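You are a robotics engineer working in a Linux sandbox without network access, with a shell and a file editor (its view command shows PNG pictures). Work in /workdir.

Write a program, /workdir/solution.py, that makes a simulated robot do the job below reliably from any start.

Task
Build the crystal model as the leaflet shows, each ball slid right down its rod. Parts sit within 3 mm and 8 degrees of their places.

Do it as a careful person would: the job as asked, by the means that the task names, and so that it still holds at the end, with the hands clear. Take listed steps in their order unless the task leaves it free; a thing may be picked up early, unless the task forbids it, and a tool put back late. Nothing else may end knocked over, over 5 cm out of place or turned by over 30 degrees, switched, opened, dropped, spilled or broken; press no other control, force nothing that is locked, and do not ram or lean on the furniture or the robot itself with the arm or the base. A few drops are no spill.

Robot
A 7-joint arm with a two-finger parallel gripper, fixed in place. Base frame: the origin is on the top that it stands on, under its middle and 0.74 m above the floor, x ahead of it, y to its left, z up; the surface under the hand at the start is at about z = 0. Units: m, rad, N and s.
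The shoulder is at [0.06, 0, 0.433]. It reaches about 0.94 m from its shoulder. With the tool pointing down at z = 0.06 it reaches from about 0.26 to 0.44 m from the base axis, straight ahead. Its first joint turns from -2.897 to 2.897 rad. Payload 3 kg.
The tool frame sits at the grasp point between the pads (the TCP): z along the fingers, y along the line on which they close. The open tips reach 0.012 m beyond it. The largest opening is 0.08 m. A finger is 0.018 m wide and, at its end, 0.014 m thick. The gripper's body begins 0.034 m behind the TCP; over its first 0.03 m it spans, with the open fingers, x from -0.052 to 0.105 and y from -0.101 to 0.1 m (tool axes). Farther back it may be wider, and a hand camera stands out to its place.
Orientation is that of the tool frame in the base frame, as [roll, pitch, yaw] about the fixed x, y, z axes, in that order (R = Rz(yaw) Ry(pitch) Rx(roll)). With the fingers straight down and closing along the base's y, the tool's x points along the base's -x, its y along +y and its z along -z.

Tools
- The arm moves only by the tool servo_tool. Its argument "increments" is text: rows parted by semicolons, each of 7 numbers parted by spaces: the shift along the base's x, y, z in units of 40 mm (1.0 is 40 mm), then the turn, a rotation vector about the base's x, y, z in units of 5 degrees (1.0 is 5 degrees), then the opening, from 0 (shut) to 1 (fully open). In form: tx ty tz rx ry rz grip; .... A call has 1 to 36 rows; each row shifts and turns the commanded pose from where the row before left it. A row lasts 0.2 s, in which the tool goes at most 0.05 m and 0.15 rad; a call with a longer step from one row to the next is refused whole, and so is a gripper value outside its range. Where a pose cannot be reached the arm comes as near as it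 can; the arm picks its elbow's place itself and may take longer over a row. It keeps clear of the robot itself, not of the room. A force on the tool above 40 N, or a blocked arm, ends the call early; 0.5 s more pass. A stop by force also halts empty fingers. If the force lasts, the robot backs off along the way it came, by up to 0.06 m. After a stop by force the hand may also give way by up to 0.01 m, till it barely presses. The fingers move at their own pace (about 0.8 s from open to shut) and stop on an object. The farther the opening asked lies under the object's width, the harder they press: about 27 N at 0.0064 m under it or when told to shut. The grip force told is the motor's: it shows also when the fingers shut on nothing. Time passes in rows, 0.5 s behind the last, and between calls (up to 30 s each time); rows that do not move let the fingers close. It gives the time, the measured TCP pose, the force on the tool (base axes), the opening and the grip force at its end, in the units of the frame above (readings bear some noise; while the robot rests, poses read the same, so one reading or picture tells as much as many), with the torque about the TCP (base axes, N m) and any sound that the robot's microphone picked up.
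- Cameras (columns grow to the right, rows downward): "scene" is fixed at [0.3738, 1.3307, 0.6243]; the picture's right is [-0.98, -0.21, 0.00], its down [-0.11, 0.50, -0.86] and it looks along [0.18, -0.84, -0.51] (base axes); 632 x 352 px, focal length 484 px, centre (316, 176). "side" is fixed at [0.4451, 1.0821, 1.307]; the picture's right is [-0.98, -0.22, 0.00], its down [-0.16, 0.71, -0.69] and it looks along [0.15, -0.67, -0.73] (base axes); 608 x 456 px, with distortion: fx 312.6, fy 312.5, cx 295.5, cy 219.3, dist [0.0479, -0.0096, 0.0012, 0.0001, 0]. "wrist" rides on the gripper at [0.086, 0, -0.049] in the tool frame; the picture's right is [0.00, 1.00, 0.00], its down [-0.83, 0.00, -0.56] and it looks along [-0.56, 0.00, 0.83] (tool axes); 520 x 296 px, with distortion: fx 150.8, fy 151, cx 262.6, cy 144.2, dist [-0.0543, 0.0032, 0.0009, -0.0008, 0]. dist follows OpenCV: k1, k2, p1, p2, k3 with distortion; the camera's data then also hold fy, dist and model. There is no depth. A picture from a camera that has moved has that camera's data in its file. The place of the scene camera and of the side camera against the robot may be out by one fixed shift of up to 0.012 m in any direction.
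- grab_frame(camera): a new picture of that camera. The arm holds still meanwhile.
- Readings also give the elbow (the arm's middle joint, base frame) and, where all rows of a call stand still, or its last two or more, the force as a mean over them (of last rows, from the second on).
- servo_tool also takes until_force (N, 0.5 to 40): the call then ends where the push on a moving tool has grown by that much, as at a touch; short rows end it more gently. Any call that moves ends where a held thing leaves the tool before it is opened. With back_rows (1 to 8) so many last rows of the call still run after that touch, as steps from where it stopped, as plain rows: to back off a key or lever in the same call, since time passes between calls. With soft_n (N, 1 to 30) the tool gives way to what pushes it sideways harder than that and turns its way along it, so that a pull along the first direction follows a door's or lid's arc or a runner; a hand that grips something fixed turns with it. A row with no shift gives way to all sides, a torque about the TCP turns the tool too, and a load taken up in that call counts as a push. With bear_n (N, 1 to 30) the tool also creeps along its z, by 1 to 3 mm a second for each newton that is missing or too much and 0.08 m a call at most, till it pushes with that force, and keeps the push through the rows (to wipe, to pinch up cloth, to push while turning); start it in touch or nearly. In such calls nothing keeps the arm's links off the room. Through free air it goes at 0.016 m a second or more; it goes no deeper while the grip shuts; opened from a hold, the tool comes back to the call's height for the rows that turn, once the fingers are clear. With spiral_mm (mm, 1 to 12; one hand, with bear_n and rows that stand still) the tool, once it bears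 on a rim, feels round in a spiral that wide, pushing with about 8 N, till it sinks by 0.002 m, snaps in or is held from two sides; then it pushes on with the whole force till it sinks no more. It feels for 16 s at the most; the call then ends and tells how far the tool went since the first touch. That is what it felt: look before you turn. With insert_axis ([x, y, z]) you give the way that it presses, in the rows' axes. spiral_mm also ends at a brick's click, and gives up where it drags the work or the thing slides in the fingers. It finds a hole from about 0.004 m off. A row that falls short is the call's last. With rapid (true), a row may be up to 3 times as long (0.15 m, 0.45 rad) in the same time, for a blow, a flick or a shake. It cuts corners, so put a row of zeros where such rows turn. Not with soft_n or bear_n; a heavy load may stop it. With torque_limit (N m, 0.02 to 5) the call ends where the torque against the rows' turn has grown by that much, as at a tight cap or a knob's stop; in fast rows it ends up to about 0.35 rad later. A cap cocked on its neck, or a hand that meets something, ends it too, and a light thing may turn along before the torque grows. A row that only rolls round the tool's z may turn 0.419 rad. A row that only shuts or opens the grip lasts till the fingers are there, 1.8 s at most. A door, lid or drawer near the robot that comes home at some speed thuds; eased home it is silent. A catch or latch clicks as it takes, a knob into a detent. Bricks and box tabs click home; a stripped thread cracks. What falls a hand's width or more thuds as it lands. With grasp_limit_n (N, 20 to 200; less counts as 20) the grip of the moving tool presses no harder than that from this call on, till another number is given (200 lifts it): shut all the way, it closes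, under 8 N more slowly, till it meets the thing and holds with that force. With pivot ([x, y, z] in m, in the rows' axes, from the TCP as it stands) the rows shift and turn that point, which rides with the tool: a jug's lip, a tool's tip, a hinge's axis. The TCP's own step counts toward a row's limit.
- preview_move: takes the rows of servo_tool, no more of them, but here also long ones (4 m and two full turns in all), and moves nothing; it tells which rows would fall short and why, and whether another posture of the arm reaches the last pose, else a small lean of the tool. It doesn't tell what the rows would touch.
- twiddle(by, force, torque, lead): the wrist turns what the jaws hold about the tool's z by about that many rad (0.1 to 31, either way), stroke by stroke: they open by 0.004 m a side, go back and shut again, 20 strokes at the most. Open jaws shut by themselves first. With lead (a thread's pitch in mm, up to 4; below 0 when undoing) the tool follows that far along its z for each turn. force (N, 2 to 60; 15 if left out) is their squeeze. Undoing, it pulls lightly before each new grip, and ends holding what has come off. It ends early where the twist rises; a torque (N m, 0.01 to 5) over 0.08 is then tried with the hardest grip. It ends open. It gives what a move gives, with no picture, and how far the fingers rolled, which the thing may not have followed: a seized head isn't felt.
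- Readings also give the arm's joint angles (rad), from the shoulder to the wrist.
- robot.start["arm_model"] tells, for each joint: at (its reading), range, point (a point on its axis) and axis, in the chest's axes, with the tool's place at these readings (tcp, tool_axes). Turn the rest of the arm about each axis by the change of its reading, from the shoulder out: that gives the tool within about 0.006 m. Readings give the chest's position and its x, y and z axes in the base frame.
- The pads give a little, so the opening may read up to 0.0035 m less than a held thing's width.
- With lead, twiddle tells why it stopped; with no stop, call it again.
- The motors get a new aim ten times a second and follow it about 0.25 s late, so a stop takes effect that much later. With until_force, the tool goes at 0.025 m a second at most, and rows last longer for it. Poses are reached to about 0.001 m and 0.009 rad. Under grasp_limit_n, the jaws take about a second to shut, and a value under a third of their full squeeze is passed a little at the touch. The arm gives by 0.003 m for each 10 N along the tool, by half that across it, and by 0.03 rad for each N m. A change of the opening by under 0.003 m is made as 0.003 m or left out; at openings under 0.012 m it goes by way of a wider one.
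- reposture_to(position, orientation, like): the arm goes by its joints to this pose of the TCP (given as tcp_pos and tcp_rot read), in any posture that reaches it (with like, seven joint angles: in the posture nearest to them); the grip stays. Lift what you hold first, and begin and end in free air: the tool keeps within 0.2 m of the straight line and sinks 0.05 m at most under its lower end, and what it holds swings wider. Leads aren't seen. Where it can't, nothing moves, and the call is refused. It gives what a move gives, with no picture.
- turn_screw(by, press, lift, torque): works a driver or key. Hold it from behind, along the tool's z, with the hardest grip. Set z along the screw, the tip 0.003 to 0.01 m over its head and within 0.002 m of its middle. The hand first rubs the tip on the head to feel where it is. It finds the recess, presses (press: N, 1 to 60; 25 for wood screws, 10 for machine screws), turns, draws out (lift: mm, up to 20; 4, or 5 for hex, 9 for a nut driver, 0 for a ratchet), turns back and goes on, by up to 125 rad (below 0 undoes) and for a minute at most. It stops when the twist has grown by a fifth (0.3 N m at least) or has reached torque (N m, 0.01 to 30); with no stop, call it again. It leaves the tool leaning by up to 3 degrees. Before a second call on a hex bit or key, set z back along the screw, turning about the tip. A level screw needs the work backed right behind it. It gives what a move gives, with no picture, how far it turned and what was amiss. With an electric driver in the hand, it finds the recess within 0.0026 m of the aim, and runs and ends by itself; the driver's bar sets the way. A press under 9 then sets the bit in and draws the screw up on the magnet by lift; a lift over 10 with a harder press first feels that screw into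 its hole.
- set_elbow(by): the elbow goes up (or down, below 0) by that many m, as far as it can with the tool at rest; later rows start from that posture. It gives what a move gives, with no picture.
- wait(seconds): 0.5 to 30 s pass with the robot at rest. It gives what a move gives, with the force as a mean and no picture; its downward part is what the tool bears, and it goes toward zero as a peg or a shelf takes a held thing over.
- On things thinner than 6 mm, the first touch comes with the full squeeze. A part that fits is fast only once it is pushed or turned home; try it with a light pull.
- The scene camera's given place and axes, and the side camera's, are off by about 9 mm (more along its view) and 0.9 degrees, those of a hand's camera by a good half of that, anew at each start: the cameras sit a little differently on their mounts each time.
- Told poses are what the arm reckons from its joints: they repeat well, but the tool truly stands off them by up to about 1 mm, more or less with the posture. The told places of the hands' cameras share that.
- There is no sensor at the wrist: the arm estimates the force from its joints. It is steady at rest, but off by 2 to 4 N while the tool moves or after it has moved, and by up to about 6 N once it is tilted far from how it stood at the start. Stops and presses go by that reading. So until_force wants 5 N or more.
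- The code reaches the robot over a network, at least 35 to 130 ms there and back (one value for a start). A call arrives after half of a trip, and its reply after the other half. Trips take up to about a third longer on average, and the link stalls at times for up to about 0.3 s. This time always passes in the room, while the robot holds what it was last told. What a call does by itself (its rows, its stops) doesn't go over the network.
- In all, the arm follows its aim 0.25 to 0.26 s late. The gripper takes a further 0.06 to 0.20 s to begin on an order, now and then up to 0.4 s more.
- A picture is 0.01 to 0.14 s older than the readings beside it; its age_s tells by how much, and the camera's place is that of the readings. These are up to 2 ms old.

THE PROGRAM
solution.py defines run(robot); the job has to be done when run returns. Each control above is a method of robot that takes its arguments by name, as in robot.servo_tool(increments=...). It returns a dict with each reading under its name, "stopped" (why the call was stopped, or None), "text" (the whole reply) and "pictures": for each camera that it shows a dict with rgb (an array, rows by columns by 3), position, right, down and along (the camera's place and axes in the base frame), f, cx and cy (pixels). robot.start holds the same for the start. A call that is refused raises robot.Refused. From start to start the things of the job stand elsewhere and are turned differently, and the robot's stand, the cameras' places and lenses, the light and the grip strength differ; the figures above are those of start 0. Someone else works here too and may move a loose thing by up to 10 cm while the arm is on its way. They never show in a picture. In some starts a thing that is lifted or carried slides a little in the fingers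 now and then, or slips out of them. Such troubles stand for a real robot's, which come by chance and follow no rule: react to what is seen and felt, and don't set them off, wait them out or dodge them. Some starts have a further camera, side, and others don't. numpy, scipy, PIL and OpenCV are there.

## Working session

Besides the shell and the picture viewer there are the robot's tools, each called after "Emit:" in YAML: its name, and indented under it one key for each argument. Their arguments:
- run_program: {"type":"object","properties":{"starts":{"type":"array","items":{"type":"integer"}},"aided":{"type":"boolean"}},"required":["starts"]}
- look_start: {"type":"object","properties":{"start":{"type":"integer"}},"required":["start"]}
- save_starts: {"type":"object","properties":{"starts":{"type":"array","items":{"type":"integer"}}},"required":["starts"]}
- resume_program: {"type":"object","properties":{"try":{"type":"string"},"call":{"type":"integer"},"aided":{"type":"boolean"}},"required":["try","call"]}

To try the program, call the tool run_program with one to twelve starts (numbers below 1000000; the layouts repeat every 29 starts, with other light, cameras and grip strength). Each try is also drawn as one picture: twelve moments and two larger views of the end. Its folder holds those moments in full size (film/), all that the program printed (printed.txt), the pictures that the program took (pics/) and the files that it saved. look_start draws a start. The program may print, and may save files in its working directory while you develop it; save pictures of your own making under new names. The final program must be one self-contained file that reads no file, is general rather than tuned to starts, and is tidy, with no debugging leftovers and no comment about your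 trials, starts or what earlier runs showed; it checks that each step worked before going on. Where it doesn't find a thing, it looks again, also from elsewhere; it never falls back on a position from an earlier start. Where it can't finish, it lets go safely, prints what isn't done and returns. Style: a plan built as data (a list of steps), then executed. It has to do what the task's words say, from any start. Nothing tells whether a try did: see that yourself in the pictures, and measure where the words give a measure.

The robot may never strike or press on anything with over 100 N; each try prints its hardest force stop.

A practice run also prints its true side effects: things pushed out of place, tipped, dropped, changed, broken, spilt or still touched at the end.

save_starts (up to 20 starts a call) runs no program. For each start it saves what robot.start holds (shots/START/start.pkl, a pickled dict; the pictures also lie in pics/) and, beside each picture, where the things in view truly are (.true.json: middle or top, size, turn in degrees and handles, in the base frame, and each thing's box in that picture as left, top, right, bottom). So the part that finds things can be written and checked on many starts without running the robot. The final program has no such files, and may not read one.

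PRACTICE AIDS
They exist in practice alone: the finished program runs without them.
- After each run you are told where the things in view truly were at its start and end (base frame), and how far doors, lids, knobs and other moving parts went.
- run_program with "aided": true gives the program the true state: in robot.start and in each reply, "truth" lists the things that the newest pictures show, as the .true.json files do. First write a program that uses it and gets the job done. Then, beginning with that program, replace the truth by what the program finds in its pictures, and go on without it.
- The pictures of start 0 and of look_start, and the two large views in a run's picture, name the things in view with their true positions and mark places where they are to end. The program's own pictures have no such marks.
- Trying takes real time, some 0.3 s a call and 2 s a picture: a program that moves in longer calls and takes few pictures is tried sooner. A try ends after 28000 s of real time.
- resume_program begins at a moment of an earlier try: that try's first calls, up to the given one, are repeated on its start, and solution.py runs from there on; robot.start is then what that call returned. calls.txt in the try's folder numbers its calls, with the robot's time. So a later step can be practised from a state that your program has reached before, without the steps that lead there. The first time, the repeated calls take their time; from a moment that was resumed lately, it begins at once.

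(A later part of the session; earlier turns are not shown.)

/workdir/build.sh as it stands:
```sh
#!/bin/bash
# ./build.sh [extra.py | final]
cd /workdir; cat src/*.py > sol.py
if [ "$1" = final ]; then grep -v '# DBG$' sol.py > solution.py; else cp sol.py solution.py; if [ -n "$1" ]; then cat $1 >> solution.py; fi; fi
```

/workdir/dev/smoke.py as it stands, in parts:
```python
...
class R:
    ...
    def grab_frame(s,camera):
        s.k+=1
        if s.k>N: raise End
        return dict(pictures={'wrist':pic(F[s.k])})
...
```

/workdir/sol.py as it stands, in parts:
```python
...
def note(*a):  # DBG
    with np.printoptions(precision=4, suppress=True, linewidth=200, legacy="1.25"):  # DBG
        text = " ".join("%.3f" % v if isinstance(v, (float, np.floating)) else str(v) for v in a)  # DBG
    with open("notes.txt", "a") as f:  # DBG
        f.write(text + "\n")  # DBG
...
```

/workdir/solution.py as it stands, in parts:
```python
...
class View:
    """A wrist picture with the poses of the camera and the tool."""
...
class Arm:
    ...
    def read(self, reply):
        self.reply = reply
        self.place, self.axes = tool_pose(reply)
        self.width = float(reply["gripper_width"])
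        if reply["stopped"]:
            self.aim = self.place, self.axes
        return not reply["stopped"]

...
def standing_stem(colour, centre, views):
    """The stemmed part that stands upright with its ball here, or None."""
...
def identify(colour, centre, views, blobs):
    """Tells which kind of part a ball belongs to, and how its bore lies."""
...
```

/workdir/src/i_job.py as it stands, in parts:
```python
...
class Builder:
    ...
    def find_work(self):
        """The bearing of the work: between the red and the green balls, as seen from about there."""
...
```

```bash
cd /workdir && sed -n 98,118p src/i_job.py | cut -c1-140; sed -n 180,188p src/i_job.py | cut -c1-140; sed -n 1,14p src/d_arm.py | cut -c1-100 >/dev/null; sed -n 22,34p src/d_arm.py | cut -c1-120
```

```text
    # -- looking

    def look(self):
        reply = self.robot.grab_frame(camera="wrist")
        picture = reply["pictures"]["wrist"]
        self.mount.learn(picture, self.arm.place, self.arm.axes)
        self.truth = reply.get("truth", [])  # DBG
        self.shots = getattr(self, "shots", 0) + 1  # DBG
        record(self.shots, self.truth, self.mount.error, self.held and (self.held.kind.name, self.held.centre, self.held.axis, self.held.hol
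        return View(picture, self.mount)

    def true(self, part):  # DBG
        near = [t for t in self.truth if t["name"] == part.kind.name]  # DBG
        if near:  # DBG
            shift = (part.kind.above - part.kind.below) / 2 * (UP if part.axis is None else part.axis)  # DBG
            t = min(near, key=lambda t: length(t["centre"] - part.centre - shift))  # DBG
            return "true err %s tilt %s" % (np.round((part.centre + shift - t["centre"]) * 1000, 1), t["tilt"])  # DBG
        return ""  # DBG

    def find_work(self):
        """The bearing of the work: between the red and the green balls, as seen from about there."""
        for guess in [point] + sorted(nearby, key=lambda centre: length(centre - point))[:2]:
            centre, support = locate_ball(views, colour, guess)
            if support > 1 and length(centre - point) < 0.04:
                blobs = self.scene.part_blobs(point)
                part = standing_stem(colour, centre, views) or identify(colour, centre, views, blobs)
                note("  inspect", part.kind.name, part.centre, part.axis, self.true(part), "#", self.shots)  # DBG
                return part
        return None

        self.aim = self.place, self.axes

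    def read(self, reply):
        self.reply = reply
        self.place, self.axes = tool_pose(reply)
        self.force = np.array(reply["contact_force"], float)  # DBG
        self.width = float(reply["gripper_width"])
        if "ound" in reply.get("text", "").split("\n")[-1] or reply.get("sound"): note("   SOUND", reply.get("sound"), r
        if "leant" in reply.get("text", "") or "touch" in reply.get("text", ""): note("   LEANT", [l for l in reply["tex
        if reply["stopped"]:
            self.aim = self.place, self.axes
        return not reply["stopped"]
```

```bash
cd /workdir && cp -r src src_run034 && python3 - <<'E'
p='src/i_job.py'
s=open(p).read()
a=s.index('        reply = self.robot.grab_frame(camera="wrist")')
b=s.index('    def find_work(self):')
old=s[a:b]
new=old.replace('''        return View(picture, self.mount)

    def true(self, part):  # DBG''','''        return View(picture, self.mount)
    # DBG
    def true(self, part):  # DBG''').replace('''        reply = self.robot.grab_frame(camera="wrist")
        picture = reply["pictures"]["wrist"]
''','''        picture = self.robot.grab_frame(camera="wrist")["pictures"]["wrist"]
''').replace('self.truth = reply.get("truth", [])  # DBG','self.truth = []  # DBG')
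s=s[:a]+new+s[b:]
s=s.replace('''                part = standing_stem(colour, centre, views) or identify(colour, centre, views, blobs)
                note("  inspect", part.kind.name, part.centre, part.axis, self.true(part), "#", self.shots)  # DBG
                return part
''','''                return standing_stem(colour, centre, views) or identify(colour, centre, views, blobs)
''')
open(p,'w').write(s)
E
cp solution.py /tmp/before.py; ./build.sh final; diff /tmp/before.py solution.py; python3 -m py_compile solution.py && echo ok; cat dev/judge.py; md5sum solution.py
```

```text
1597,1598c1597
<         reply = self.robot.grab_frame(camera="wrist")
<         picture = reply["pictures"]["wrist"]
---
>         picture = self.robot.grab_frame(camera="wrist")["pictures"]["wrist"]
1602d1600
< 
1668,1669c1666
<                 part = standing_stem(colour, centre, views) or identify(colour, centre, views, blobs)
<                 return part
---
>                 return standing_stem(colour, centre, views) or identify(colour, centre, views, blobs)
ok
"""judge.py < pasted 'truly, at the end' line: distances of parts from their places"""
import sys,re,numpy as np
def judge(line):
    T=[(m[1].strip(),np.array(eval(m[2])),float(m[3])) for m in re.finditer(r'([a-z\- ]+) middle (\[.*?\]), turned (-?[\d.]+)',line.split('m):')[1])]
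    b=[t for t in T if t[0].endswith('model base')][0];a=np.radians(b[2]);R=np.array([[np.cos(a),np.sin(a)],[-np.sin(a),np.cos(a)]]);p=.055
    C=[(p,p),(p,-p),(-p,p),(-p,-p)]
    W={'red ball':[(0,0,.038),(0,0,.148),(p,0,.093),(-p,0,.093),(0,p,.093),(0,-p,.093)],'two-stemmed blue ball':[(0,0,.093)],'long-stemmed green ball':[(*c,.076) for c in C],'plain green ball':[(*c,.148) for c in C]}
    worst=0;n=0
    for name,c,_ in T:
        if name in W:
            q=np.r_[R@(c-b[1])[:2],c[2]];worst=max(worst,min(np.linalg.norm(q-w) for w in W[name]));n+=1
    return n,round(worst*1000,1)
if __name__=='__main__':
    for l in sys.stdin:
        if 'at the end' in l: print(judge(l))
0c06085eac2f3174d882de39245a82de  solution.py
```

Emit:
run_program:
  starts: [319,320,321,322,323,324,328,330,332,333,343,344]
  aided: false

```text
start 319: the simulator could not run this start; take another

start 320: the simulator could not run this start; take another

start 321: the simulator could not run this start; take another

start 322: the simulator could not run this start; take another

start 323: the simulator could not run this start; take another

start 324: the simulator could not run this start; take another

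start 328: the simulator could not run this start; take another

start 330: the simulator could not run this start; take another

start 332: the simulator could not run this start; take another

start 333: the simulator could not run this start; take another

start 343: the simulator could not run this start; take another

start 344: the simulator could not run this start; take another
```

```bash
cd /workdir && md5sum solution.py && python3 -m py_compile solution.py && echo compiles; df -h /workdir /tmp | cat; free -m; ls runs | tail -20; du -sh runs; ps aux --sort=-%cpu | head -6 | cut -c1-160
```

```text
0c06085eac2f3174d882de39245a82de  solution.py
compiles
Filesystem      Size  Used Avail Use% Mounted on
/dev/vda        252G  4.9G   77G   6% /
/dev/vda        252G  4.9G   77G   6% /
               total        used        free      shared  buff/cache   available
Mem:            3984         333        3712          13         124        3650
Swap:              0           0           0
034_start210
034_start211
034_start213
034_start215
034_start218
034_start219
034_start221
034_start222
035_start319
035_start320
035_start321
035_start322
035_start323
035_start324
035_start328
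035_start330
035_start332
035_start333
035_start343
035_start344
3.0G	runs
USER       PID %CPU %MEM    VSZ   RSS TTY      STAT START   TIME COMMAND
root         1  0.3  0.3  66120 14296 ?        S<Ll 03:06   3:14 /process_api --firecracker-init --addr 0.0.0.0:2024 --max-ws-buffer-size 32768 --block-local-co
root      3915  0.3  0.0      0     0 ?        I    09:14   1:58 [kdamond.0]
root     11006  0.0  0.0      0     0 ?        I    19:12   0:00 [kworker/0:0-virtio_vsock]
root     11008  0.0  0.0      0     0 ?        I    19:12   0:00 [kworker/1:0-events]
```

```bash
cd /workdir && ls -la runs/035_start319 runs/035_start344; cat runs/035_start319/printed.txt 2>/dev/null | head; tail -3 runs/035_start319/calls.txt 2>/dev/null | cut -c1-200
```

```text
runs/035_start319:
total 124
drwxr-xr-x   4 agent agent  4096 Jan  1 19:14 .
drwxr-xr-x 126 agent agent  4096 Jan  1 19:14 ..
drwxr-xr-x   2 agent agent 12288 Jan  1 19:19 .link
drwxr-xr-x   2 agent agent  4096 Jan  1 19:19 pics
-rw-r--r--   1 agent agent    78 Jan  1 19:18 printed.txt
-rw-r--r--   1 agent agent 95951 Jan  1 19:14 solution.py

runs/035_start344:
total 120
drwxr-xr-x   4 agent agent  4096 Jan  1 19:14 .
drwxr-xr-x 126 agent agent  4096 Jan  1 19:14 ..
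drwxr-xr-x   2 agent agent 12288 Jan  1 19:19 .link
drwxr-xr-x   2 agent agent  4096 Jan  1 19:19 pics
-rw-r--r--   1 agent agent     0 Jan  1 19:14 printed.txt
-rw-r--r--   1 agent agent 95951 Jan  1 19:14 solution.py
Trouble: the red ball has slipped out.
Trouble: the red ball has slipped out.
```

Emit:
run_program:
  starts: [348,349]
  aided: false

```text
start 348: the program ran to its end; ended at 613 s after 400 calls; force stops 0; side effects: none; picture: runs/036_start348/film.png
truly, at the start (base frame, m): crystal model base middle [0.557, 0.416, 0.088], turned 162.0 degrees; long-stemmed green ball middle [0.795, 0.175, 0.063], turned 129.0 degrees; plain green ball middle [0.846, 0.216, 0.025], turned 129.0 degrees; long-stemmed green ball middle [0.758, 0.22, 0.063], turned 129.0 degrees; plain green ball middle [0.81, 0.262, 0.025], turned 129.0 degrees; long-stemmed green ball middle [0.722, 0.266, 0.063], turned 129.0 degrees; plain green ball middle [0.774, 0.307, 0.025], turned 129.0 degrees; long-stemmed green ball middle [0.686, 0.311, 0.063], turned 129.0 degrees; plain green ball middle [0.738, 0.352, 0.025], turned 129.0 degrees; red ball middle [0.457, 0.547, 0.021], turned 135.0 degrees; red ball middle [0.375, 0.629, 0.021], turned 135.0 degrees; red ball middle [0.259, 0.7, 0.013], turned 29.0 degrees; red ball middle [0.504, 0.593, 0.021], turned 135.0 degrees; red ball middle [0.463, 0.634, 0.021], turned 135.0 degrees; red ball middle [0.422, 0.675, 0.021], turned 135.0 degrees; two-stemmed blue ball middle [0.416, 0.588, 0.05], turned 135.0 degrees
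truly, at the end (base frame, m): crystal model base middle [0.557, 0.416, 0.088], turned 162.0 degrees; long-stemmed green ball middle [0.592, 0.346, 0.076], turned -35.0 degrees; plain green ball middle [0.488, 0.381, 0.148], turned 85.0 degrees; long-stemmed green ball middle [0.488, 0.382, 0.076], turned -146.0 degrees; plain green ball middle [0.522, 0.485, 0.148], turned 90.0 degrees; long-stemmed green ball middle [0.627, 0.451, 0.076], turned 123.0 degrees; plain green ball middle [0.627, 0.452, 0.148], turned -169.0 degrees; long-stemmed green ball middle [0.522, 0.486, 0.076], turned 152.0 degrees; plain green ball middle [0.592, 0.347, 0.148], turned 135.0 degrees; red ball middle [0.505, 0.434, 0.093], turned 167.0 degrees; red ball middle [0.609, 0.399, 0.093], turned -13.0 degrees; red ball middle [0.54, 0.364, 0.093], turned -7.0 degrees; red ball middle [0.575, 0.468, 0.093], turned 24.0 degrees; red ball middle [0.557, 0.416, 0.038], turned 120.0 degrees; red ball middle [0.558, 0.417, 0.147], turned 116.0 degrees; two-stemmed blue ball middle [0.557, 0.416, 0.093], turned 108.0 degrees
The model is built.

start 349: the program ran to its end; ended at 506 s after 335 calls; force stops 0; side effects: none; picture: runs/036_start349/film.png
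truly, at the start (base frame, m): crystal model base middle [0.7, -0.01, 0.088], turned 91.0 degrees; long-stemmed green ball middle [0.693, -0.353, 0.063], turned 87.0 degrees; plain green ball middle [0.759, -0.357, 0.025], turned 87.0 degrees; long-stemmed green ball middle [0.696, -0.295, 0.063], turned 87.0 degrees; plain green ball middle [0.762, -0.299, 0.025], turned 87.0 degrees; long-stemmed green ball middle [0.699, -0.237, 0.063], turned 87.0 degrees; plain green ball middle [0.765, -0.241, 0.025], turned 87.0 degrees; long-stemmed green ball middle [0.702, -0.179, 0.063], turned 87.0 degrees; plain green ball middle [0.768, -0.183, 0.025], turned 87.0 degrees; red ball middle [0.725, 0.174, 0.021], turned -103.0 degrees; red ball middle [0.684, 0.263, 0.021], turned -9.0 degrees; red ball middle [0.591, 0.351, 0.013], turned 150.0 degrees; red ball middle [0.776, 0.163, 0.021], turned 90.0 degrees; red ball middle [0.776, 0.221, 0.021], turned 90.0 degrees; red ball middle [0.76, 0.289, 0.021], turned 138.0 degrees; two-stemmed blue ball middle [0.71, 0.221, 0.05], turned 90.0 degrees
truly, at the end (base frame, m): crystal model base middle [0.7, -0.01, 0.088], turned 91.0 degrees; long-stemmed green ball middle [0.647, -0.067, 0.076], turned 106.0 degrees; plain green ball middle [0.644, 0.043, 0.148], turned 95.0 degrees; long-stemmed green ball middle [0.757, -0.064, 0.076], turned 31.0 degrees; plain green ball middle [0.757, -0.064, 0.148], turned 149.0 degrees; long-stemmed green ball middle [0.754, 0.046, 0.076], turned 106.0 degrees; plain green ball middle [0.646, -0.067, 0.148], turned 91.0 degrees; long-stemmed green ball middle [0.644, 0.043, 0.076], turned 116.0 degrees; plain green ball middle [0.754, 0.046, 0.148], turned -125.0 degrees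; red ball middle [0.646, -0.011, 0.093], turned -151.0 degrees; red ball middle [0.755, -0.009, 0.093], turned -137.0 degrees; red ball middle [0.702, -0.065, 0.093], turned 142.0 degrees; red ball middle [0.699, 0.045, 0.093], turned 47.0 degrees; red ball middle [0.7, -0.01, 0.147], turned 69.0 degrees; red ball middle [0.701, -0.01, 0.038], turned 117.0 degrees; two-stemmed blue ball middle [0.7, -0.01, 0.093], turned 76.0 degrees
The model is built.
```

```bash
cd /workdir && for d in runs/035_*; do echo "$d pics=$(ls $d/pics | wc -l) last=$(ls -lt --time-style=+%H:%M:%S $d/pics | sed -n 2p | awk '{print $6}') :: $(tr '\n' '|' < $d/printed.txt)"; done; for d in runs/036_*; do echo "$d :: $(tr '\n' '|' < $d/printed.txt)"; done
```

```text
runs/035_start319 pics=122 last=00:00:00 :: Trouble: the red ball has slipped out.|Trouble: the red ball has slipped out.|
runs/035_start320 pics=118 last=00:00:00 :: 
runs/035_start321 pics=110 last=00:00:00 :: 
runs/035_start322 pics=130 last=00:00:00 :: 
runs/035_start323 pics=108 last=00:00:00 :: 
runs/035_start324 pics=108 last=00:00:00 :: 
runs/035_start328 pics=102 last=00:00:00 :: 
runs/035_start330 pics=122 last=00:00:00 :: 
runs/035_start332 pics=110 last=00:00:00 :: 
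runs/035_start333 pics=118 last=00:00:00 :: Trouble: the parts seem to have been moved.|
runs/035_start343 pics=122 last=00:00:00 :: 
runs/035_start344 pics=104 last=00:00:00 :: 
runs/036_start348 :: The model is built.|
runs/036_start349 :: The model is built.|
```

View /workdir/runs/036_start348/film.png

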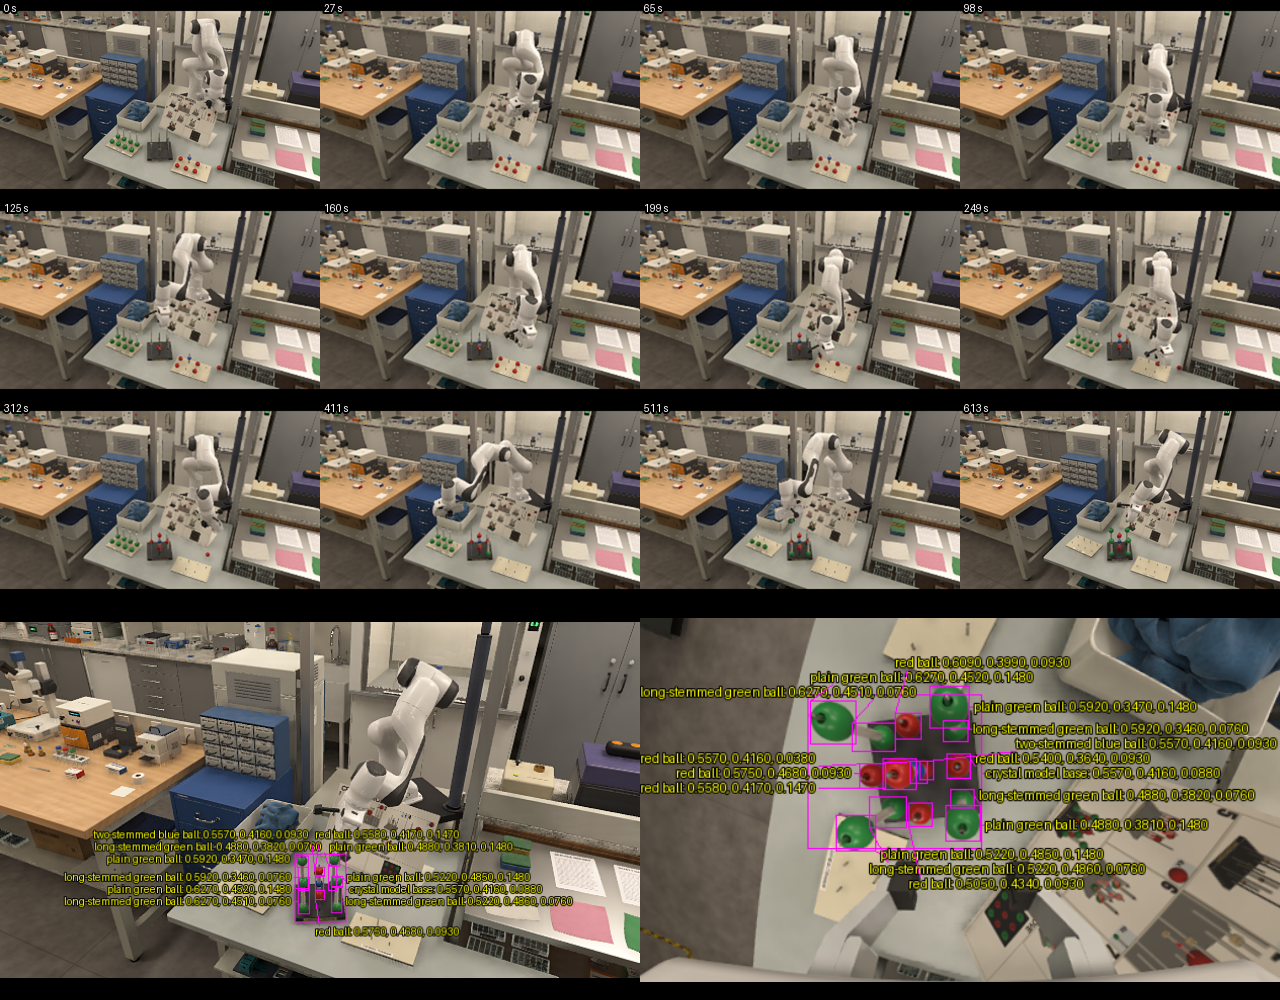

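View /workdir/runs/036_start349/film.png

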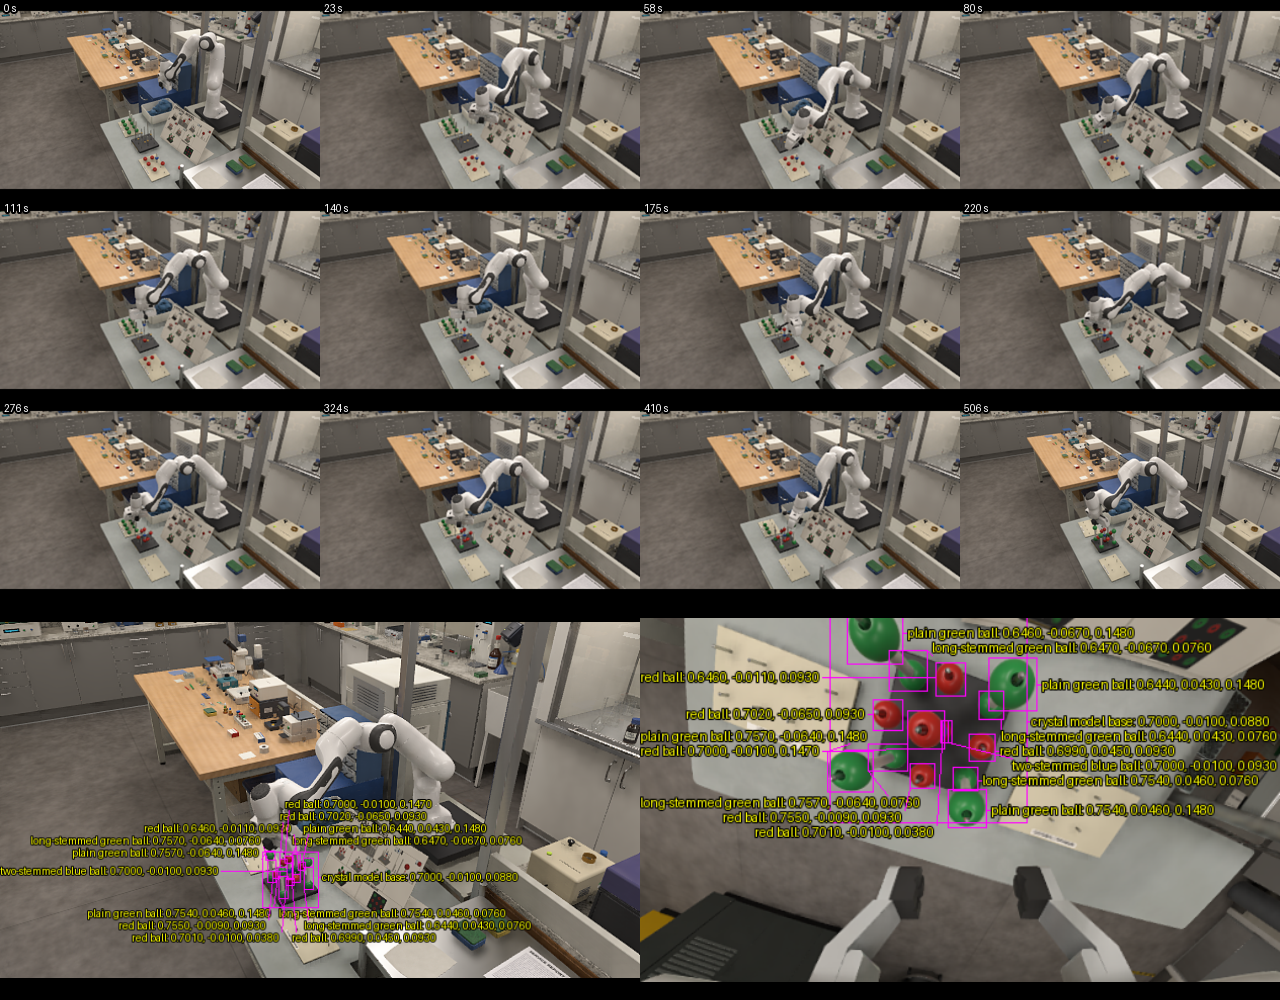

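Emit:
run_program:
  starts: [350,351,352,353,357,359,361,362,372,373]
  aided: false

```text
start 350: the program ran to its end; ended at 1132 s after 704 calls; force stops 0; side effects: none; picture: runs/037_start350/film.png
truly, at the start (base frame, m): crystal model base middle [0.666, 0.097, 0.088], turned -103.0 degrees; long-stemmed green ball middle [0.706, -0.238, 0.063], turned 95.0 degrees; plain green ball middle [0.772, -0.232, 0.025], turned 95.0 degrees; long-stemmed green ball middle [0.701, -0.18, 0.063], turned 95.0 degrees; plain green ball middle [0.767, -0.174, 0.025], turned 95.0 degrees; long-stemmed green ball middle [0.696, -0.122, 0.063], turned 95.0 degrees; plain green ball middle [0.761, -0.116, 0.025], turned 95.0 degrees; long-stemmed green ball middle [0.69, -0.065, 0.063], turned 95.0 degrees; plain green ball middle [0.756, -0.059, 0.025], turned 95.0 degrees; red ball middle [0.632, 0.28, 0.013], turned -163.0 degrees; red ball middle [0.687, 0.368, 0.021], turned 115.0 degrees; red ball middle [0.639, 0.456, 0.013], turned -33.0 degrees; red ball middle [0.776, 0.263, 0.021], turned 90.0 degrees; red ball middle [0.776, 0.321, 0.021], turned 90.0 degrees; red ball middle [0.776, 0.379, 0.021], turned 90.0 degrees; two-stemmed blue ball middle [0.71, 0.321, 0.05], turned 90.0 degrees
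truly, at the end (base frame, m): crystal model base middle [0.666, 0.097, 0.088], turned -103.0 degrees; long-stemmed green ball middle [0.707, 0.03, 0.076], turned 134.0 degrees; plain green ball middle [0.706, 0.03, 0.148], turned 138.0 degrees; long-stemmed green ball middle [0.599, 0.056, 0.076], turned 106.0 degrees; plain green ball middle [0.599, 0.056, 0.148], turned 107.0 degrees; long-stemmed green ball middle [0.732, 0.137, 0.076], turned -150.0 degrees; plain green ball middle [0.731, 0.137, 0.148], turned -137.0 degrees; long-stemmed green ball middle [0.625, 0.162, 0.076], turned -99.0 degrees; plain green ball middle [0.624, 0.163, 0.148], turned -1.0 degrees; red ball middle [0.719, 0.084, 0.093], turned 52.0 degrees; red ball middle [0.612, 0.109, 0.093], turned 56.0 degrees; red ball middle [0.678, 0.15, 0.093], turned -87.0 degrees; red ball middle [0.666, 0.096, 0.038], turned 79.0 degrees; red ball middle [0.665, 0.096, 0.147], turned 22.0 degrees; red ball middle [0.653, 0.043, 0.093], turned -159.0 degrees; two-stemmed blue ball middle [0.665, 0.097, 0.093], turned 70.0 degrees
Trouble: the red ball has slipped out.
Trouble: the plain green ball has slipped out.
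The model is built.

start 351: the program ran to its end; ended at 885 s after 564 calls; force stops 0; side effects: none; picture: runs/037_start351/film.png
truly, at the start (base frame, m): crystal model base middle [0.504, 0.504, 0.088], turned -163.0 degrees; long-stemmed green ball middle [0.754, 0.234, 0.063], turned -29.0 degrees; plain green ball middle [0.792, 0.292, 0.025], turned 131.0 degrees; long-stemmed green ball middle [0.704, 0.293, 0.063], turned 131.0 degrees; plain green ball middle [0.754, 0.336, 0.025], turned 131.0 degrees; long-stemmed green ball middle [0.666, 0.337, 0.063], turned 131.0 degrees; plain green ball middle [0.716, 0.38, 0.025], turned 131.0 degrees; long-stemmed green ball middle [0.628, 0.381, 0.063], turned 131.0 degrees; plain green ball middle [0.678, 0.424, 0.025], turned 131.0 degrees; red ball middle [0.387, 0.617, 0.021], turned 135.0 degrees; red ball middle [0.304, 0.699, 0.021], turned 135.0 degrees; red ball middle [0.218, 0.666, 0.013], turned -32.0 degrees; red ball middle [0.433, 0.664, 0.021], turned 135.0 degrees; red ball middle [0.392, 0.705, 0.021], turned 135.0 degrees; red ball middle [0.351, 0.746, 0.021], turned 135.0 degrees; two-stemmed blue ball middle [0.346, 0.658, 0.05], turned 135.0 degrees
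truly, at the end (base frame, m): crystal model base middle [0.504, 0.504, 0.088], turned -163.0 degrees; long-stemmed green ball middle [0.573, 0.468, 0.076], turned 1.0 degrees; plain green ball middle [0.54, 0.573, 0.148], turned 59.0 degrees; long-stemmed green ball middle [0.467, 0.435, 0.076], turned 146.0 degrees; plain green ball middle [0.435, 0.54, 0.148], turned 161.0 degrees; long-stemmed green ball middle [0.541, 0.572, 0.076], turned 170.0 degrees; plain green ball middle [0.573, 0.467, 0.148], turned 158.0 degrees; long-stemmed green ball middle [0.436, 0.54, 0.076], turned 157.0 degrees; plain green ball middle [0.467, 0.435, 0.148], turned 139.0 degrees; red ball middle [0.557, 0.52, 0.093], turned 22.0 degrees; red ball middle [0.488, 0.556, 0.093], turned 112.0 degrees; red ball middle [0.521, 0.452, 0.093], turned -60.0 degrees; red ball middle [0.504, 0.504, 0.038], turned 128.0 degrees; red ball middle [0.504, 0.504, 0.147], turned 120.0 degrees; red ball middle [0.452, 0.487, 0.093], turned 57.0 degrees; two-stemmed blue ball middle [0.504, 0.504, 0.093], turned 158.0 degrees
Trouble: the two-stemmed blue ball has slipped out.
Trouble: the fingers met something beside the two-stemmed blue ball.
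The model is built.

start 352: the program ran to its end; ended at 1002 s after 610 calls; force stops 0; side effects: none; picture: runs/037_start352/film.png
truly, at the start (base frame, m): crystal model base middle [0.704, 0.074, 0.088], turned 93.0 degrees; long-stemmed green ball middle [0.71, -0.299, 0.063], turned 87.0 degrees; plain green ball middle [0.771, -0.329, 0.025], turned 73.0 degrees; long-stemmed green ball middle [0.713, -0.241, 0.063], turned 87.0 degrees; plain green ball middle [0.779, -0.244, 0.025], turned 87.0 degrees; long-stemmed green ball middle [0.715, -0.183, 0.063], turned 87.0 degrees; plain green ball middle [0.781, -0.186, 0.025], turned 87.0 degrees; long-stemmed green ball middle [0.735, -0.113, 0.063], turned 85.0 degrees; plain green ball middle [0.784, -0.128, 0.025], turned 87.0 degrees; red ball middle [0.71, 0.213, 0.021], turned 90.0 degrees; red ball middle [0.723, 0.315, 0.021], turned 81.0 degrees; red ball middle [0.695, 0.45, 0.013], turned -141.0 degrees; red ball middle [0.776, 0.213, 0.021], turned 90.0 degrees; red ball middle [0.776, 0.271, 0.021], turned 90.0 degrees; red ball middle [0.776, 0.329, 0.021], turned 90.0 degrees; two-stemmed blue ball middle [0.71, 0.271, 0.05], turned 90.0 degrees
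truly, at the end (base frame, m): crystal model base middle [0.704, 0.074, 0.088], turned 93.0 degrees; long-stemmed green ball middle [0.652, 0.016, 0.076], turned 111.0 degrees; plain green ball middle [0.647, 0.126, 0.148], turned 104.0 degrees; long-stemmed green ball middle [0.762, 0.022, 0.076], turned 156.0 degrees; plain green ball middle [0.652, 0.016, 0.148], turned 100.0 degrees; long-stemmed green ball middle [0.647, 0.127, 0.076], turned 143.0 degrees; plain green ball middle [0.757, 0.131, 0.148], turned 164.0 degrees; long-stemmed green ball middle [0.757, 0.132, 0.076], turned 100.0 degrees; plain green ball middle [0.761, 0.021, 0.148], turned 148.0 degrees; red ball middle [0.76, 0.076, 0.093], turned 136.0 degrees; red ball middle [0.704, 0.074, 0.147], turned 41.0 degrees; red ball middle [0.702, 0.129, 0.093], turned -26.0 degrees; red ball middle [0.706, 0.019, 0.093], turned 126.0 degrees; red ball middle [0.704, 0.074, 0.038], turned 76.0 degrees; red ball middle [0.649, 0.071, 0.093], turned 37.0 degrees; two-stemmed blue ball middle [0.704, 0.074, 0.093], turned 65.0 degrees
Trouble: the parts seem to have been moved.
Trouble: the long-stemmed green ball has slipped out.
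Trouble: the plain green ball has slipped out.
The model is built.

start 353: the program ran to its end; ended at 564 s after 375 calls; force stops 0; side effects: none; picture: runs/037_start353/film.png
truly, at the start (base frame, m): crystal model base middle [0.692, 0.023, 0.088], turned 86.0 degrees; long-stemmed green ball middle [0.688, -0.293, 0.063], turned 85.0 degrees; plain green ball middle [0.754, -0.299, 0.025], turned 85.0 degrees; long-stemmed green ball middle [0.693, -0.236, 0.063], turned 85.0 degrees; plain green ball middle [0.759, -0.241, 0.025], turned 85.0 degrees; long-stemmed green ball middle [0.698, -0.178, 0.063], turned 85.0 degrees; plain green ball middle [0.764, -0.183, 0.025], turned 85.0 degrees; long-stemmed green ball middle [0.703, -0.12, 0.063], turned 85.0 degrees; plain green ball middle [0.769, -0.126, 0.025], turned 85.0 degrees; red ball middle [0.696, 0.223, 0.021], turned 76.0 degrees; red ball middle [0.703, 0.342, 0.021], turned 69.0 degrees; red ball middle [0.627, 0.414, 0.013], turned -178.0 degrees; red ball middle [0.846, 0.18, 0.013], turned 112.0 degrees; red ball middle [0.757, 0.265, 0.021], turned -139.0 degrees; red ball middle [0.769, 0.369, 0.021], turned -123.0 degrees; two-stemmed blue ball middle [0.71, 0.279, 0.05], turned 76.0 degrees
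truly, at the end (base frame, m): crystal model base middle [0.692, 0.023, 0.088], turned 86.0 degrees; long-stemmed green ball middle [0.633, -0.028, 0.076], turned 91.0 degrees; plain green ball middle [0.633, -0.027, 0.148], turned -125.0 degrees; long-stemmed green ball middle [0.744, -0.036, 0.076], turned 137.0 degrees; plain green ball middle [0.743, -0.035, 0.148], turned 140.0 degrees; long-stemmed green ball middle [0.751, 0.074, 0.076], turned -139.0 degrees; plain green ball middle [0.751, 0.074, 0.148], turned -132.0 degrees; long-stemmed green ball middle [0.641, 0.082, 0.076], turned -84.0 degrees; plain green ball middle [0.641, 0.083, 0.148], turned 97.0 degrees; red ball middle [0.638, 0.028, 0.093], turned 12.0 degrees; red ball middle [0.747, 0.02, 0.093], turned -153.0 degrees; red ball middle [0.688, -0.031, 0.093], turned -126.0 degrees; red ball middle [0.693, 0.023, 0.147], turned 64.0 degrees; red ball middle [0.696, 0.079, 0.093], turned 172.0 degrees; red ball middle [0.692, 0.024, 0.038], turned -173.0 degrees; two-stemmed blue ball middle [0.692, 0.024, 0.093], turned 56.0 degrees
The model is built.

start 357: the program ran to its end; ended at 690 s after 422 calls; force stops 0; side effects: none; picture: runs/037_start357/film.png
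truly, at the start (base frame, m): crystal model base middle [0.628, -0.387, 0.088], turned 37.0 degrees; long-stemmed green ball middle [0.344, -0.63, 0.063], turned 38.0 degrees; plain green ball middle [0.385, -0.682, 0.025], turned 38.0 degrees; long-stemmed green ball middle [0.39, -0.595, 0.063], turned 38.0 degrees; plain green ball middle [0.43, -0.647, 0.025], turned 38.0 degrees; long-stemmed green ball middle [0.436, -0.559, 0.063], turned 38.0 degrees; plain green ball middle [0.476, -0.611, 0.025], turned 38.0 degrees; long-stemmed green ball middle [0.481, -0.523, 0.063], turned 38.0 degrees; plain green ball middle [0.568, -0.536, 0.017], turned -166.0 degrees; red ball middle [0.723, -0.281, 0.021], turned 45.0 degrees; red ball middle [0.803, -0.216, 0.021], turned 68.0 degrees; red ball middle [0.852, -0.102, 0.013], turned 98.0 degrees; red ball middle [0.77, -0.327, 0.021], turned 45.0 degrees; red ball middle [0.811, -0.286, 0.021], turned 45.0 degrees; red ball middle [0.852, -0.245, 0.021], turned 45.0 degrees; two-stemmed blue ball middle [0.764, -0.24, 0.05], turned 45.0 degrees
truly, at the end (base frame, m): crystal model base middle [0.628, -0.387, 0.088], turned 37.0 degrees; long-stemmed green ball middle [0.616, -0.464, 0.076], turned 84.0 degrees; plain green ball middle [0.551, -0.375, 0.148], turned 66.0 degrees; long-stemmed green ball middle [0.551, -0.376, 0.076], turned 53.0 degrees; plain green ball middle [0.639, -0.31, 0.148], turned -96.0 degrees; long-stemmed green ball middle [0.705, -0.398, 0.076], turned 83.0 degrees; plain green ball middle [0.705, -0.398, 0.148], turned 94.0 degrees; long-stemmed green ball middle [0.639, -0.309, 0.076], turned 102.0 degrees; plain green ball middle [0.616, -0.464, 0.148], turned -144.0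 degrees; red ball middle [0.628, -0.386, 0.038], turned 32.0 degrees; red ball middle [0.628, -0.387, 0.147], turned 53.0 degrees; red ball middle [0.583, -0.419, 0.093], turned 83.0 degrees; red ball middle [0.661, -0.431, 0.093], turned -41.0 degrees; red ball middle [0.671, -0.353, 0.093], turned 12.0 degrees; red ball middle [0.595, -0.343, 0.093], turned 50.0 degrees; two-stemmed blue ball middle [0.627, -0.387, 0.093], turned 44.0 degrees
The model is built.

start 359: the program ran to its end; ended at 952 s after 593 calls; force stops 0; side effects: none; picture: runs/037_start359/film.png
truly, at the start (base frame, m): crystal model base middle [0.692, 0.005, 0.088], turned 95.0 degrees; long-stemmed green ball middle [0.697, -0.343, 0.063], turned 94.0 degrees; plain green ball middle [0.762, -0.339, 0.025], turned 94.0 degrees; long-stemmed green ball middle [0.692, -0.286, 0.063], turned 94.0 degrees; plain green ball middle [0.758, -0.281, 0.025], turned 94.0 degrees; long-stemmed green ball middle [0.688, -0.228, 0.063], turned 94.0 degrees; plain green ball middle [0.754, -0.223, 0.025], turned 94.0 degrees; long-stemmed green ball middle [0.684, -0.17, 0.063], turned 94.0 degrees; plain green ball middle [0.75, -0.165, 0.025], turned 94.0 degrees; red ball middle [0.71, 0.163, 0.021], turned 90.0 degrees; red ball middle [0.71, 0.279, 0.021], turned 90.0 degrees; red ball middle [0.66, 0.414, 0.013], turned -87.0 degrees; red ball middle [0.807, 0.103, 0.014], turned -21.0 degrees; red ball middle [0.776, 0.221, 0.021], turned 90.0 degrees; red ball middle [0.776, 0.279, 0.021], turned 90.0 degrees; two-stemmed blue ball middle [0.71, 0.221, 0.05], turned 90.0 degrees
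truly, at the end (base frame, m): crystal model base middle [0.692, 0.005, 0.088], turned 95.0 degrees; long-stemmed green ball middle [0.642, -0.055, 0.076], turned 113.0 degrees; plain green ball middle [0.633, 0.055, 0.148], turned 93.0 degrees; long-stemmed green ball middle [0.752, -0.045, 0.076], turned 158.0 degrees; plain green ball middle [0.742, 0.064, 0.148], turned 73.0 degrees; long-stemmed green ball middle [0.633, 0.054, 0.076], turned 153.0 degrees; plain green ball middle [0.642, -0.055, 0.148], turned 101.0 degrees; long-stemmed green ball middle [0.742, 0.064, 0.076], turned 94.0 degrees; plain green ball middle [0.753, -0.045, 0.148], turned 151.0 degrees; red ball middle [0.748, 0.009, 0.093], turned 138.0 degrees; red ball middle [0.638, 0.0, 0.093], turned 40.0 degrees; red ball middle [0.688, 0.06, 0.093], turned -74.0 degrees; red ball middle [0.697, -0.05, 0.093], turned -40.0 degrees; red ball middle [0.692, 0.005, 0.147], turned 70.0 degrees; red ball middle [0.693, 0.004, 0.038], turned 67.0 degrees; two-stemmed blue ball middle [0.693, 0.005, 0.093], turned 84.0 degrees
Trouble: the red ball has slipped out.
The model is built.

start 361: the program ran to its end; ended at 1115 s after 687 calls; force stops 0; side effects: none; picture: runs/037_start361/film.png
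truly, at the start (base frame, m): crystal model base middle [0.47, 0.484, 0.088], turned -49.0 degrees; long-stemmed green ball middle [0.74, 0.264, 0.063], turned 135.0 degrees; plain green ball middle [0.829, 0.252, 0.017], turned -169.0 degrees; long-stemmed green ball middle [0.699, 0.305, 0.063], turned 135.0 degrees; plain green ball middle [0.746, 0.351, 0.025], turned 135.0 degrees; long-stemmed green ball middle [0.658, 0.346, 0.063], turned 135.0 degrees; plain green ball middle [0.705, 0.392, 0.025], turned 135.0 degrees; long-stemmed green ball middle [0.617, 0.387, 0.063], turned 135.0 degrees; plain green ball middle [0.664, 0.433, 0.025], turned 135.0 degrees; red ball middle [0.388, 0.59, 0.021], turned 173.0 degrees; red ball middle [0.323, 0.708, 0.021], turned -178.0 degrees; red ball middle [0.183, 0.761, 0.013], turned -159.0 degrees; red ball middle [0.46, 0.72, 0.013], turned 42.0 degrees; red ball middle [0.392, 0.705, 0.021], turned 135.0 degrees; red ball middle [0.309, 0.769, 0.021], turned 75.0 degrees; two-stemmed blue ball middle [0.358, 0.668, 0.05], turned -131.0 degrees
truly, at the end (base frame, m): crystal model base middle [0.47, 0.484, 0.088], turned -49.0 degrees; long-stemmed green ball middle [0.464, 0.407, 0.076], turned 151.0 degrees; plain green ball middle [0.474, 0.561, 0.148], turned -48.0 degrees; long-stemmed green ball middle [0.547, 0.478, 0.076], turned -174.0 degrees; plain green ball middle [0.392, 0.488, 0.148], turned 148.0 degrees; long-stemmed green ball middle [0.392, 0.489, 0.076], turned 1.0 degrees; plain green ball middle [0.464, 0.407, 0.148], turned 145.0 degrees; long-stemmed green ball middle [0.475, 0.561, 0.076], turned 144.0 degrees; plain green ball middle [0.547, 0.479, 0.148], turned -177.0 degrees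; red ball middle [0.505, 0.443, 0.093], turned -144.0 degrees; red ball middle [0.433, 0.525, 0.093], turned 179.0 degrees; red ball middle [0.428, 0.447, 0.093], turned -142.0 degrees; red ball middle [0.511, 0.52, 0.093], turned 72.0 degrees; red ball middle [0.469, 0.484, 0.147], turned 125.0 degrees; red ball middle [0.469, 0.484, 0.038], turned -10.0 degrees; two-stemmed blue ball middle [0.469, 0.484, 0.093], turned -146.0 degrees
Trouble: a red ball has gone.
The model is built.

start 362: the program ran to its end; ended at 714 s after 466 calls; force stops 0; side effects: none; picture: runs/037_start362/film.png
truly, at the start (base frame, m): crystal model base middle [0.474, 0.454, 0.088], turned -51.0 degrees; long-stemmed green ball middle [0.729, 0.26, 0.063], turned 132.0 degrees; plain green ball middle [0.789, 0.282, 0.025], turned -158.0 degrees; long-stemmed green ball middle [0.69, 0.303, 0.063], turned 132.0 degrees; plain green ball middle [0.739, 0.347, 0.025], turned 132.0 degrees; long-stemmed green ball middle [0.651, 0.346, 0.063], turned 132.0 degrees; plain green ball middle [0.7, 0.39, 0.025], turned 132.0 degrees; long-stemmed green ball middle [0.612, 0.389, 0.063], turned 132.0 degrees; plain green ball middle [0.661, 0.433, 0.025], turned 132.0 degrees; red ball middle [0.364, 0.61, 0.021], turned 9.0 degrees; red ball middle [0.304, 0.699, 0.021], turned 135.0 degrees; red ball middle [0.169, 0.734, 0.013], turned -125.0 degrees; red ball middle [0.433, 0.664, 0.021], turned 135.0 degrees; red ball middle [0.392, 0.705, 0.021], turned 135.0 degrees; red ball middle [0.199, 0.788, 0.013], turned -135.0 degrees; two-stemmed blue ball middle [0.346, 0.658, 0.05], turned 135.0 degrees
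truly, at the end (base frame, m): crystal model base middle [0.474, 0.454, 0.088], turned -51.0 degrees; long-stemmed green ball middle [0.397, 0.461, 0.076], turned 31.0 degrees; plain green ball middle [0.482, 0.532, 0.148], turned 150.0 degrees; long-stemmed green ball middle [0.466, 0.376, 0.076], turned 152.0 degrees; plain green ball middle [0.397, 0.462, 0.148], turned 103.0 degrees; long-stemmed green ball middle [0.551, 0.446, 0.076], turned 179.0 degrees; plain green ball middle [0.466, 0.376, 0.148], turned 140.0 degrees; long-stemmed green ball middle [0.482, 0.532, 0.076], turned -156.0 degrees; plain green ball middle [0.551, 0.446, 0.148], turned 155.0 degrees; red ball middle [0.432, 0.419, 0.093], turned -3.0 degrees; red ball middle [0.44, 0.496, 0.093], turned 38.0 degrees; red ball middle [0.516, 0.489, 0.093], turned 159.0 degrees; red ball middle [0.474, 0.454, 0.038], turned 129.0 degrees; red ball middle [0.474, 0.454, 0.147], turned 86.0 degrees; red ball middle [0.508, 0.412, 0.093], turned -149.0 degrees; two-stemmed blue ball middle [0.474, 0.454, 0.093], turned 117.0 degrees
Trouble: the parts seem to have been moved.
Trouble: the long-stemmed green ball has slipped out.
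The model is built.

start 372: the program ran to its end; ended at 1147 s after 712 calls; force stops 0; side effects: none; picture: runs/037_start372/film.png
truly, at the start (base frame, m): crystal model base middle [0.705, 0.091, 0.088], turned -86.0 degrees; long-stemmed green ball middle [0.699, -0.264, 0.063], turned 90.0 degrees; plain green ball middle [0.765, -0.264, 0.025], turned 90.0 degrees; long-stemmed green ball middle [0.699, -0.206, 0.063], turned 90.0 degrees; plain green ball middle [0.765, -0.206, 0.025], turned 90.0 degrees; long-stemmed green ball middle [0.7, -0.148, 0.063], turned 90.0 degrees; plain green ball middle [0.766, -0.148, 0.025], turned 90.0 degrees; long-stemmed green ball middle [0.7, -0.09, 0.063], turned 90.0 degrees; plain green ball middle [0.768, -0.07, 0.025], turned -148.0 degrees; red ball middle [0.713, 0.26, 0.021], turned 92.0 degrees; red ball middle [0.71, 0.376, 0.021], turned 92.0 degrees; red ball middle [0.652, 0.519, 0.014], turned -102.0 degrees; red ball middle [0.779, 0.261, 0.021], turned 92.0 degrees; red ball middle [0.778, 0.319, 0.021], turned 92.0 degrees; red ball middle [0.752, 0.434, 0.021], turned -173.0 degrees; two-stemmed blue ball middle [0.712, 0.318, 0.05], turned 92.0 degrees
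truly, at the end (base frame, m): crystal model base middle [0.705, 0.091, 0.088], turned -86.0 degrees; long-stemmed green ball middle [0.654, 0.032, 0.076], turned 116.0 degrees; plain green ball middle [0.655, 0.031, 0.148], turned 101.0 degrees; long-stemmed green ball middle [0.764, 0.041, 0.076], turned 151.0 degrees; plain green ball middle [0.764, 0.04, 0.148], turned 151.0 degrees; long-stemmed green ball middle [0.755, 0.151, 0.076], turned -120.0 degrees; plain green ball middle [0.646, 0.142, 0.148], turned 115.0 degrees; long-stemmed green ball middle [0.646, 0.142, 0.076], turned -56.0 degrees; plain green ball middle [0.755, 0.15, 0.148], turned -5.0 degrees; red ball middle [0.709, 0.036, 0.093], turned 151.0 degrees; red ball middle [0.651, 0.087, 0.093], turned 46.0 degrees; red ball middle [0.701, 0.146, 0.093], turned 172.0 degrees; red ball middle [0.705, 0.09, 0.038], turned 100.0 degrees; red ball middle [0.705, 0.091, 0.147], turned 62.0 degrees; red ball middle [0.76, 0.096, 0.093], turned -9.0 degrees; two-stemmed blue ball middle [0.704, 0.091, 0.093], turned 78.0 degrees
Trouble: the way down was blocked.
Trouble: a red ball has gone.
The model is built.

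start 373: the program ran to its end; ended at 764 s after 488 calls; force stops 0; side effects: none; picture: runs/037_start373/film.png
truly, at the start (base frame, m): crystal model base middle [0.744, -0.018, 0.088], turned -82.0 degrees; long-stemmed green ball middle [0.735, -0.352, 0.063], turned 87.0 degrees; plain green ball middle [0.801, -0.355, 0.025], turned 87.0 degrees; long-stemmed green ball middle [0.738, -0.294, 0.063], turned 87.0 degrees; plain green ball middle [0.804, -0.297, 0.025], turned 87.0 degrees; long-stemmed green ball middle [0.741, -0.236, 0.063], turned 87.0 degrees; plain green ball middle [0.807, -0.239, 0.025], turned 87.0 degrees; long-stemmed green ball middle [0.744, -0.178, 0.063], turned 87.0 degrees; plain green ball middle [0.81, -0.181, 0.025], turned 87.0 degrees; red ball middle [0.736, 0.155, 0.021], turned 173.0 degrees; red ball middle [0.776, 0.287, 0.021], turned -124.0 degrees; red ball middle [0.699, 0.363, 0.014], turned 57.0 degrees; red ball middle [0.793, 0.139, 0.021], turned -154.0 degrees; red ball middle [0.826, 0.221, 0.021], turned 90.0 degrees; red ball middle [0.826, 0.279, 0.021], turned 90.0 degrees; two-stemmed blue ball middle [0.76, 0.221, 0.05], turned 90.0 degrees
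truly, at the end (base frame, m): crystal model base middle [0.744, -0.018, 0.088], turned -82.0 degrees; long-stemmed green ball middle [0.696, -0.08, 0.076], turned 146.0 degrees; plain green ball middle [0.79, 0.044, 0.148], turned 4.0 degrees; long-stemmed green ball middle [0.805, -0.065, 0.076], turned 80.0 degrees; plain green ball middle [0.681, 0.03, 0.148], turned 88.0 degrees; long-stemmed green ball middle [0.791, 0.044, 0.076], turned 103.0 degrees; plain green ball middle [0.805, -0.065, 0.148], turned 135.0 degrees; long-stemmed green ball middle [0.681, 0.029, 0.076], turned 94.0 degrees; plain green ball middle [0.697, -0.08, 0.148], turned 95.0 degrees; red ball middle [0.689, -0.026, 0.093], turned 137.0 degrees; red ball middle [0.736, 0.037, 0.093], turned 107.0 degrees; red ball middle [0.751, -0.073, 0.093], turned -141.0 degrees; red ball middle [0.744, -0.018, 0.038], turned -175.0 degrees; red ball middle [0.798, -0.01, 0.093], turned -145.0 degrees; red ball middle [0.743, -0.018, 0.147], turned 51.0 degrees; two-stemmed blue ball middle [0.743, -0.018, 0.093], turned 73.0 degrees
The model is built.
```

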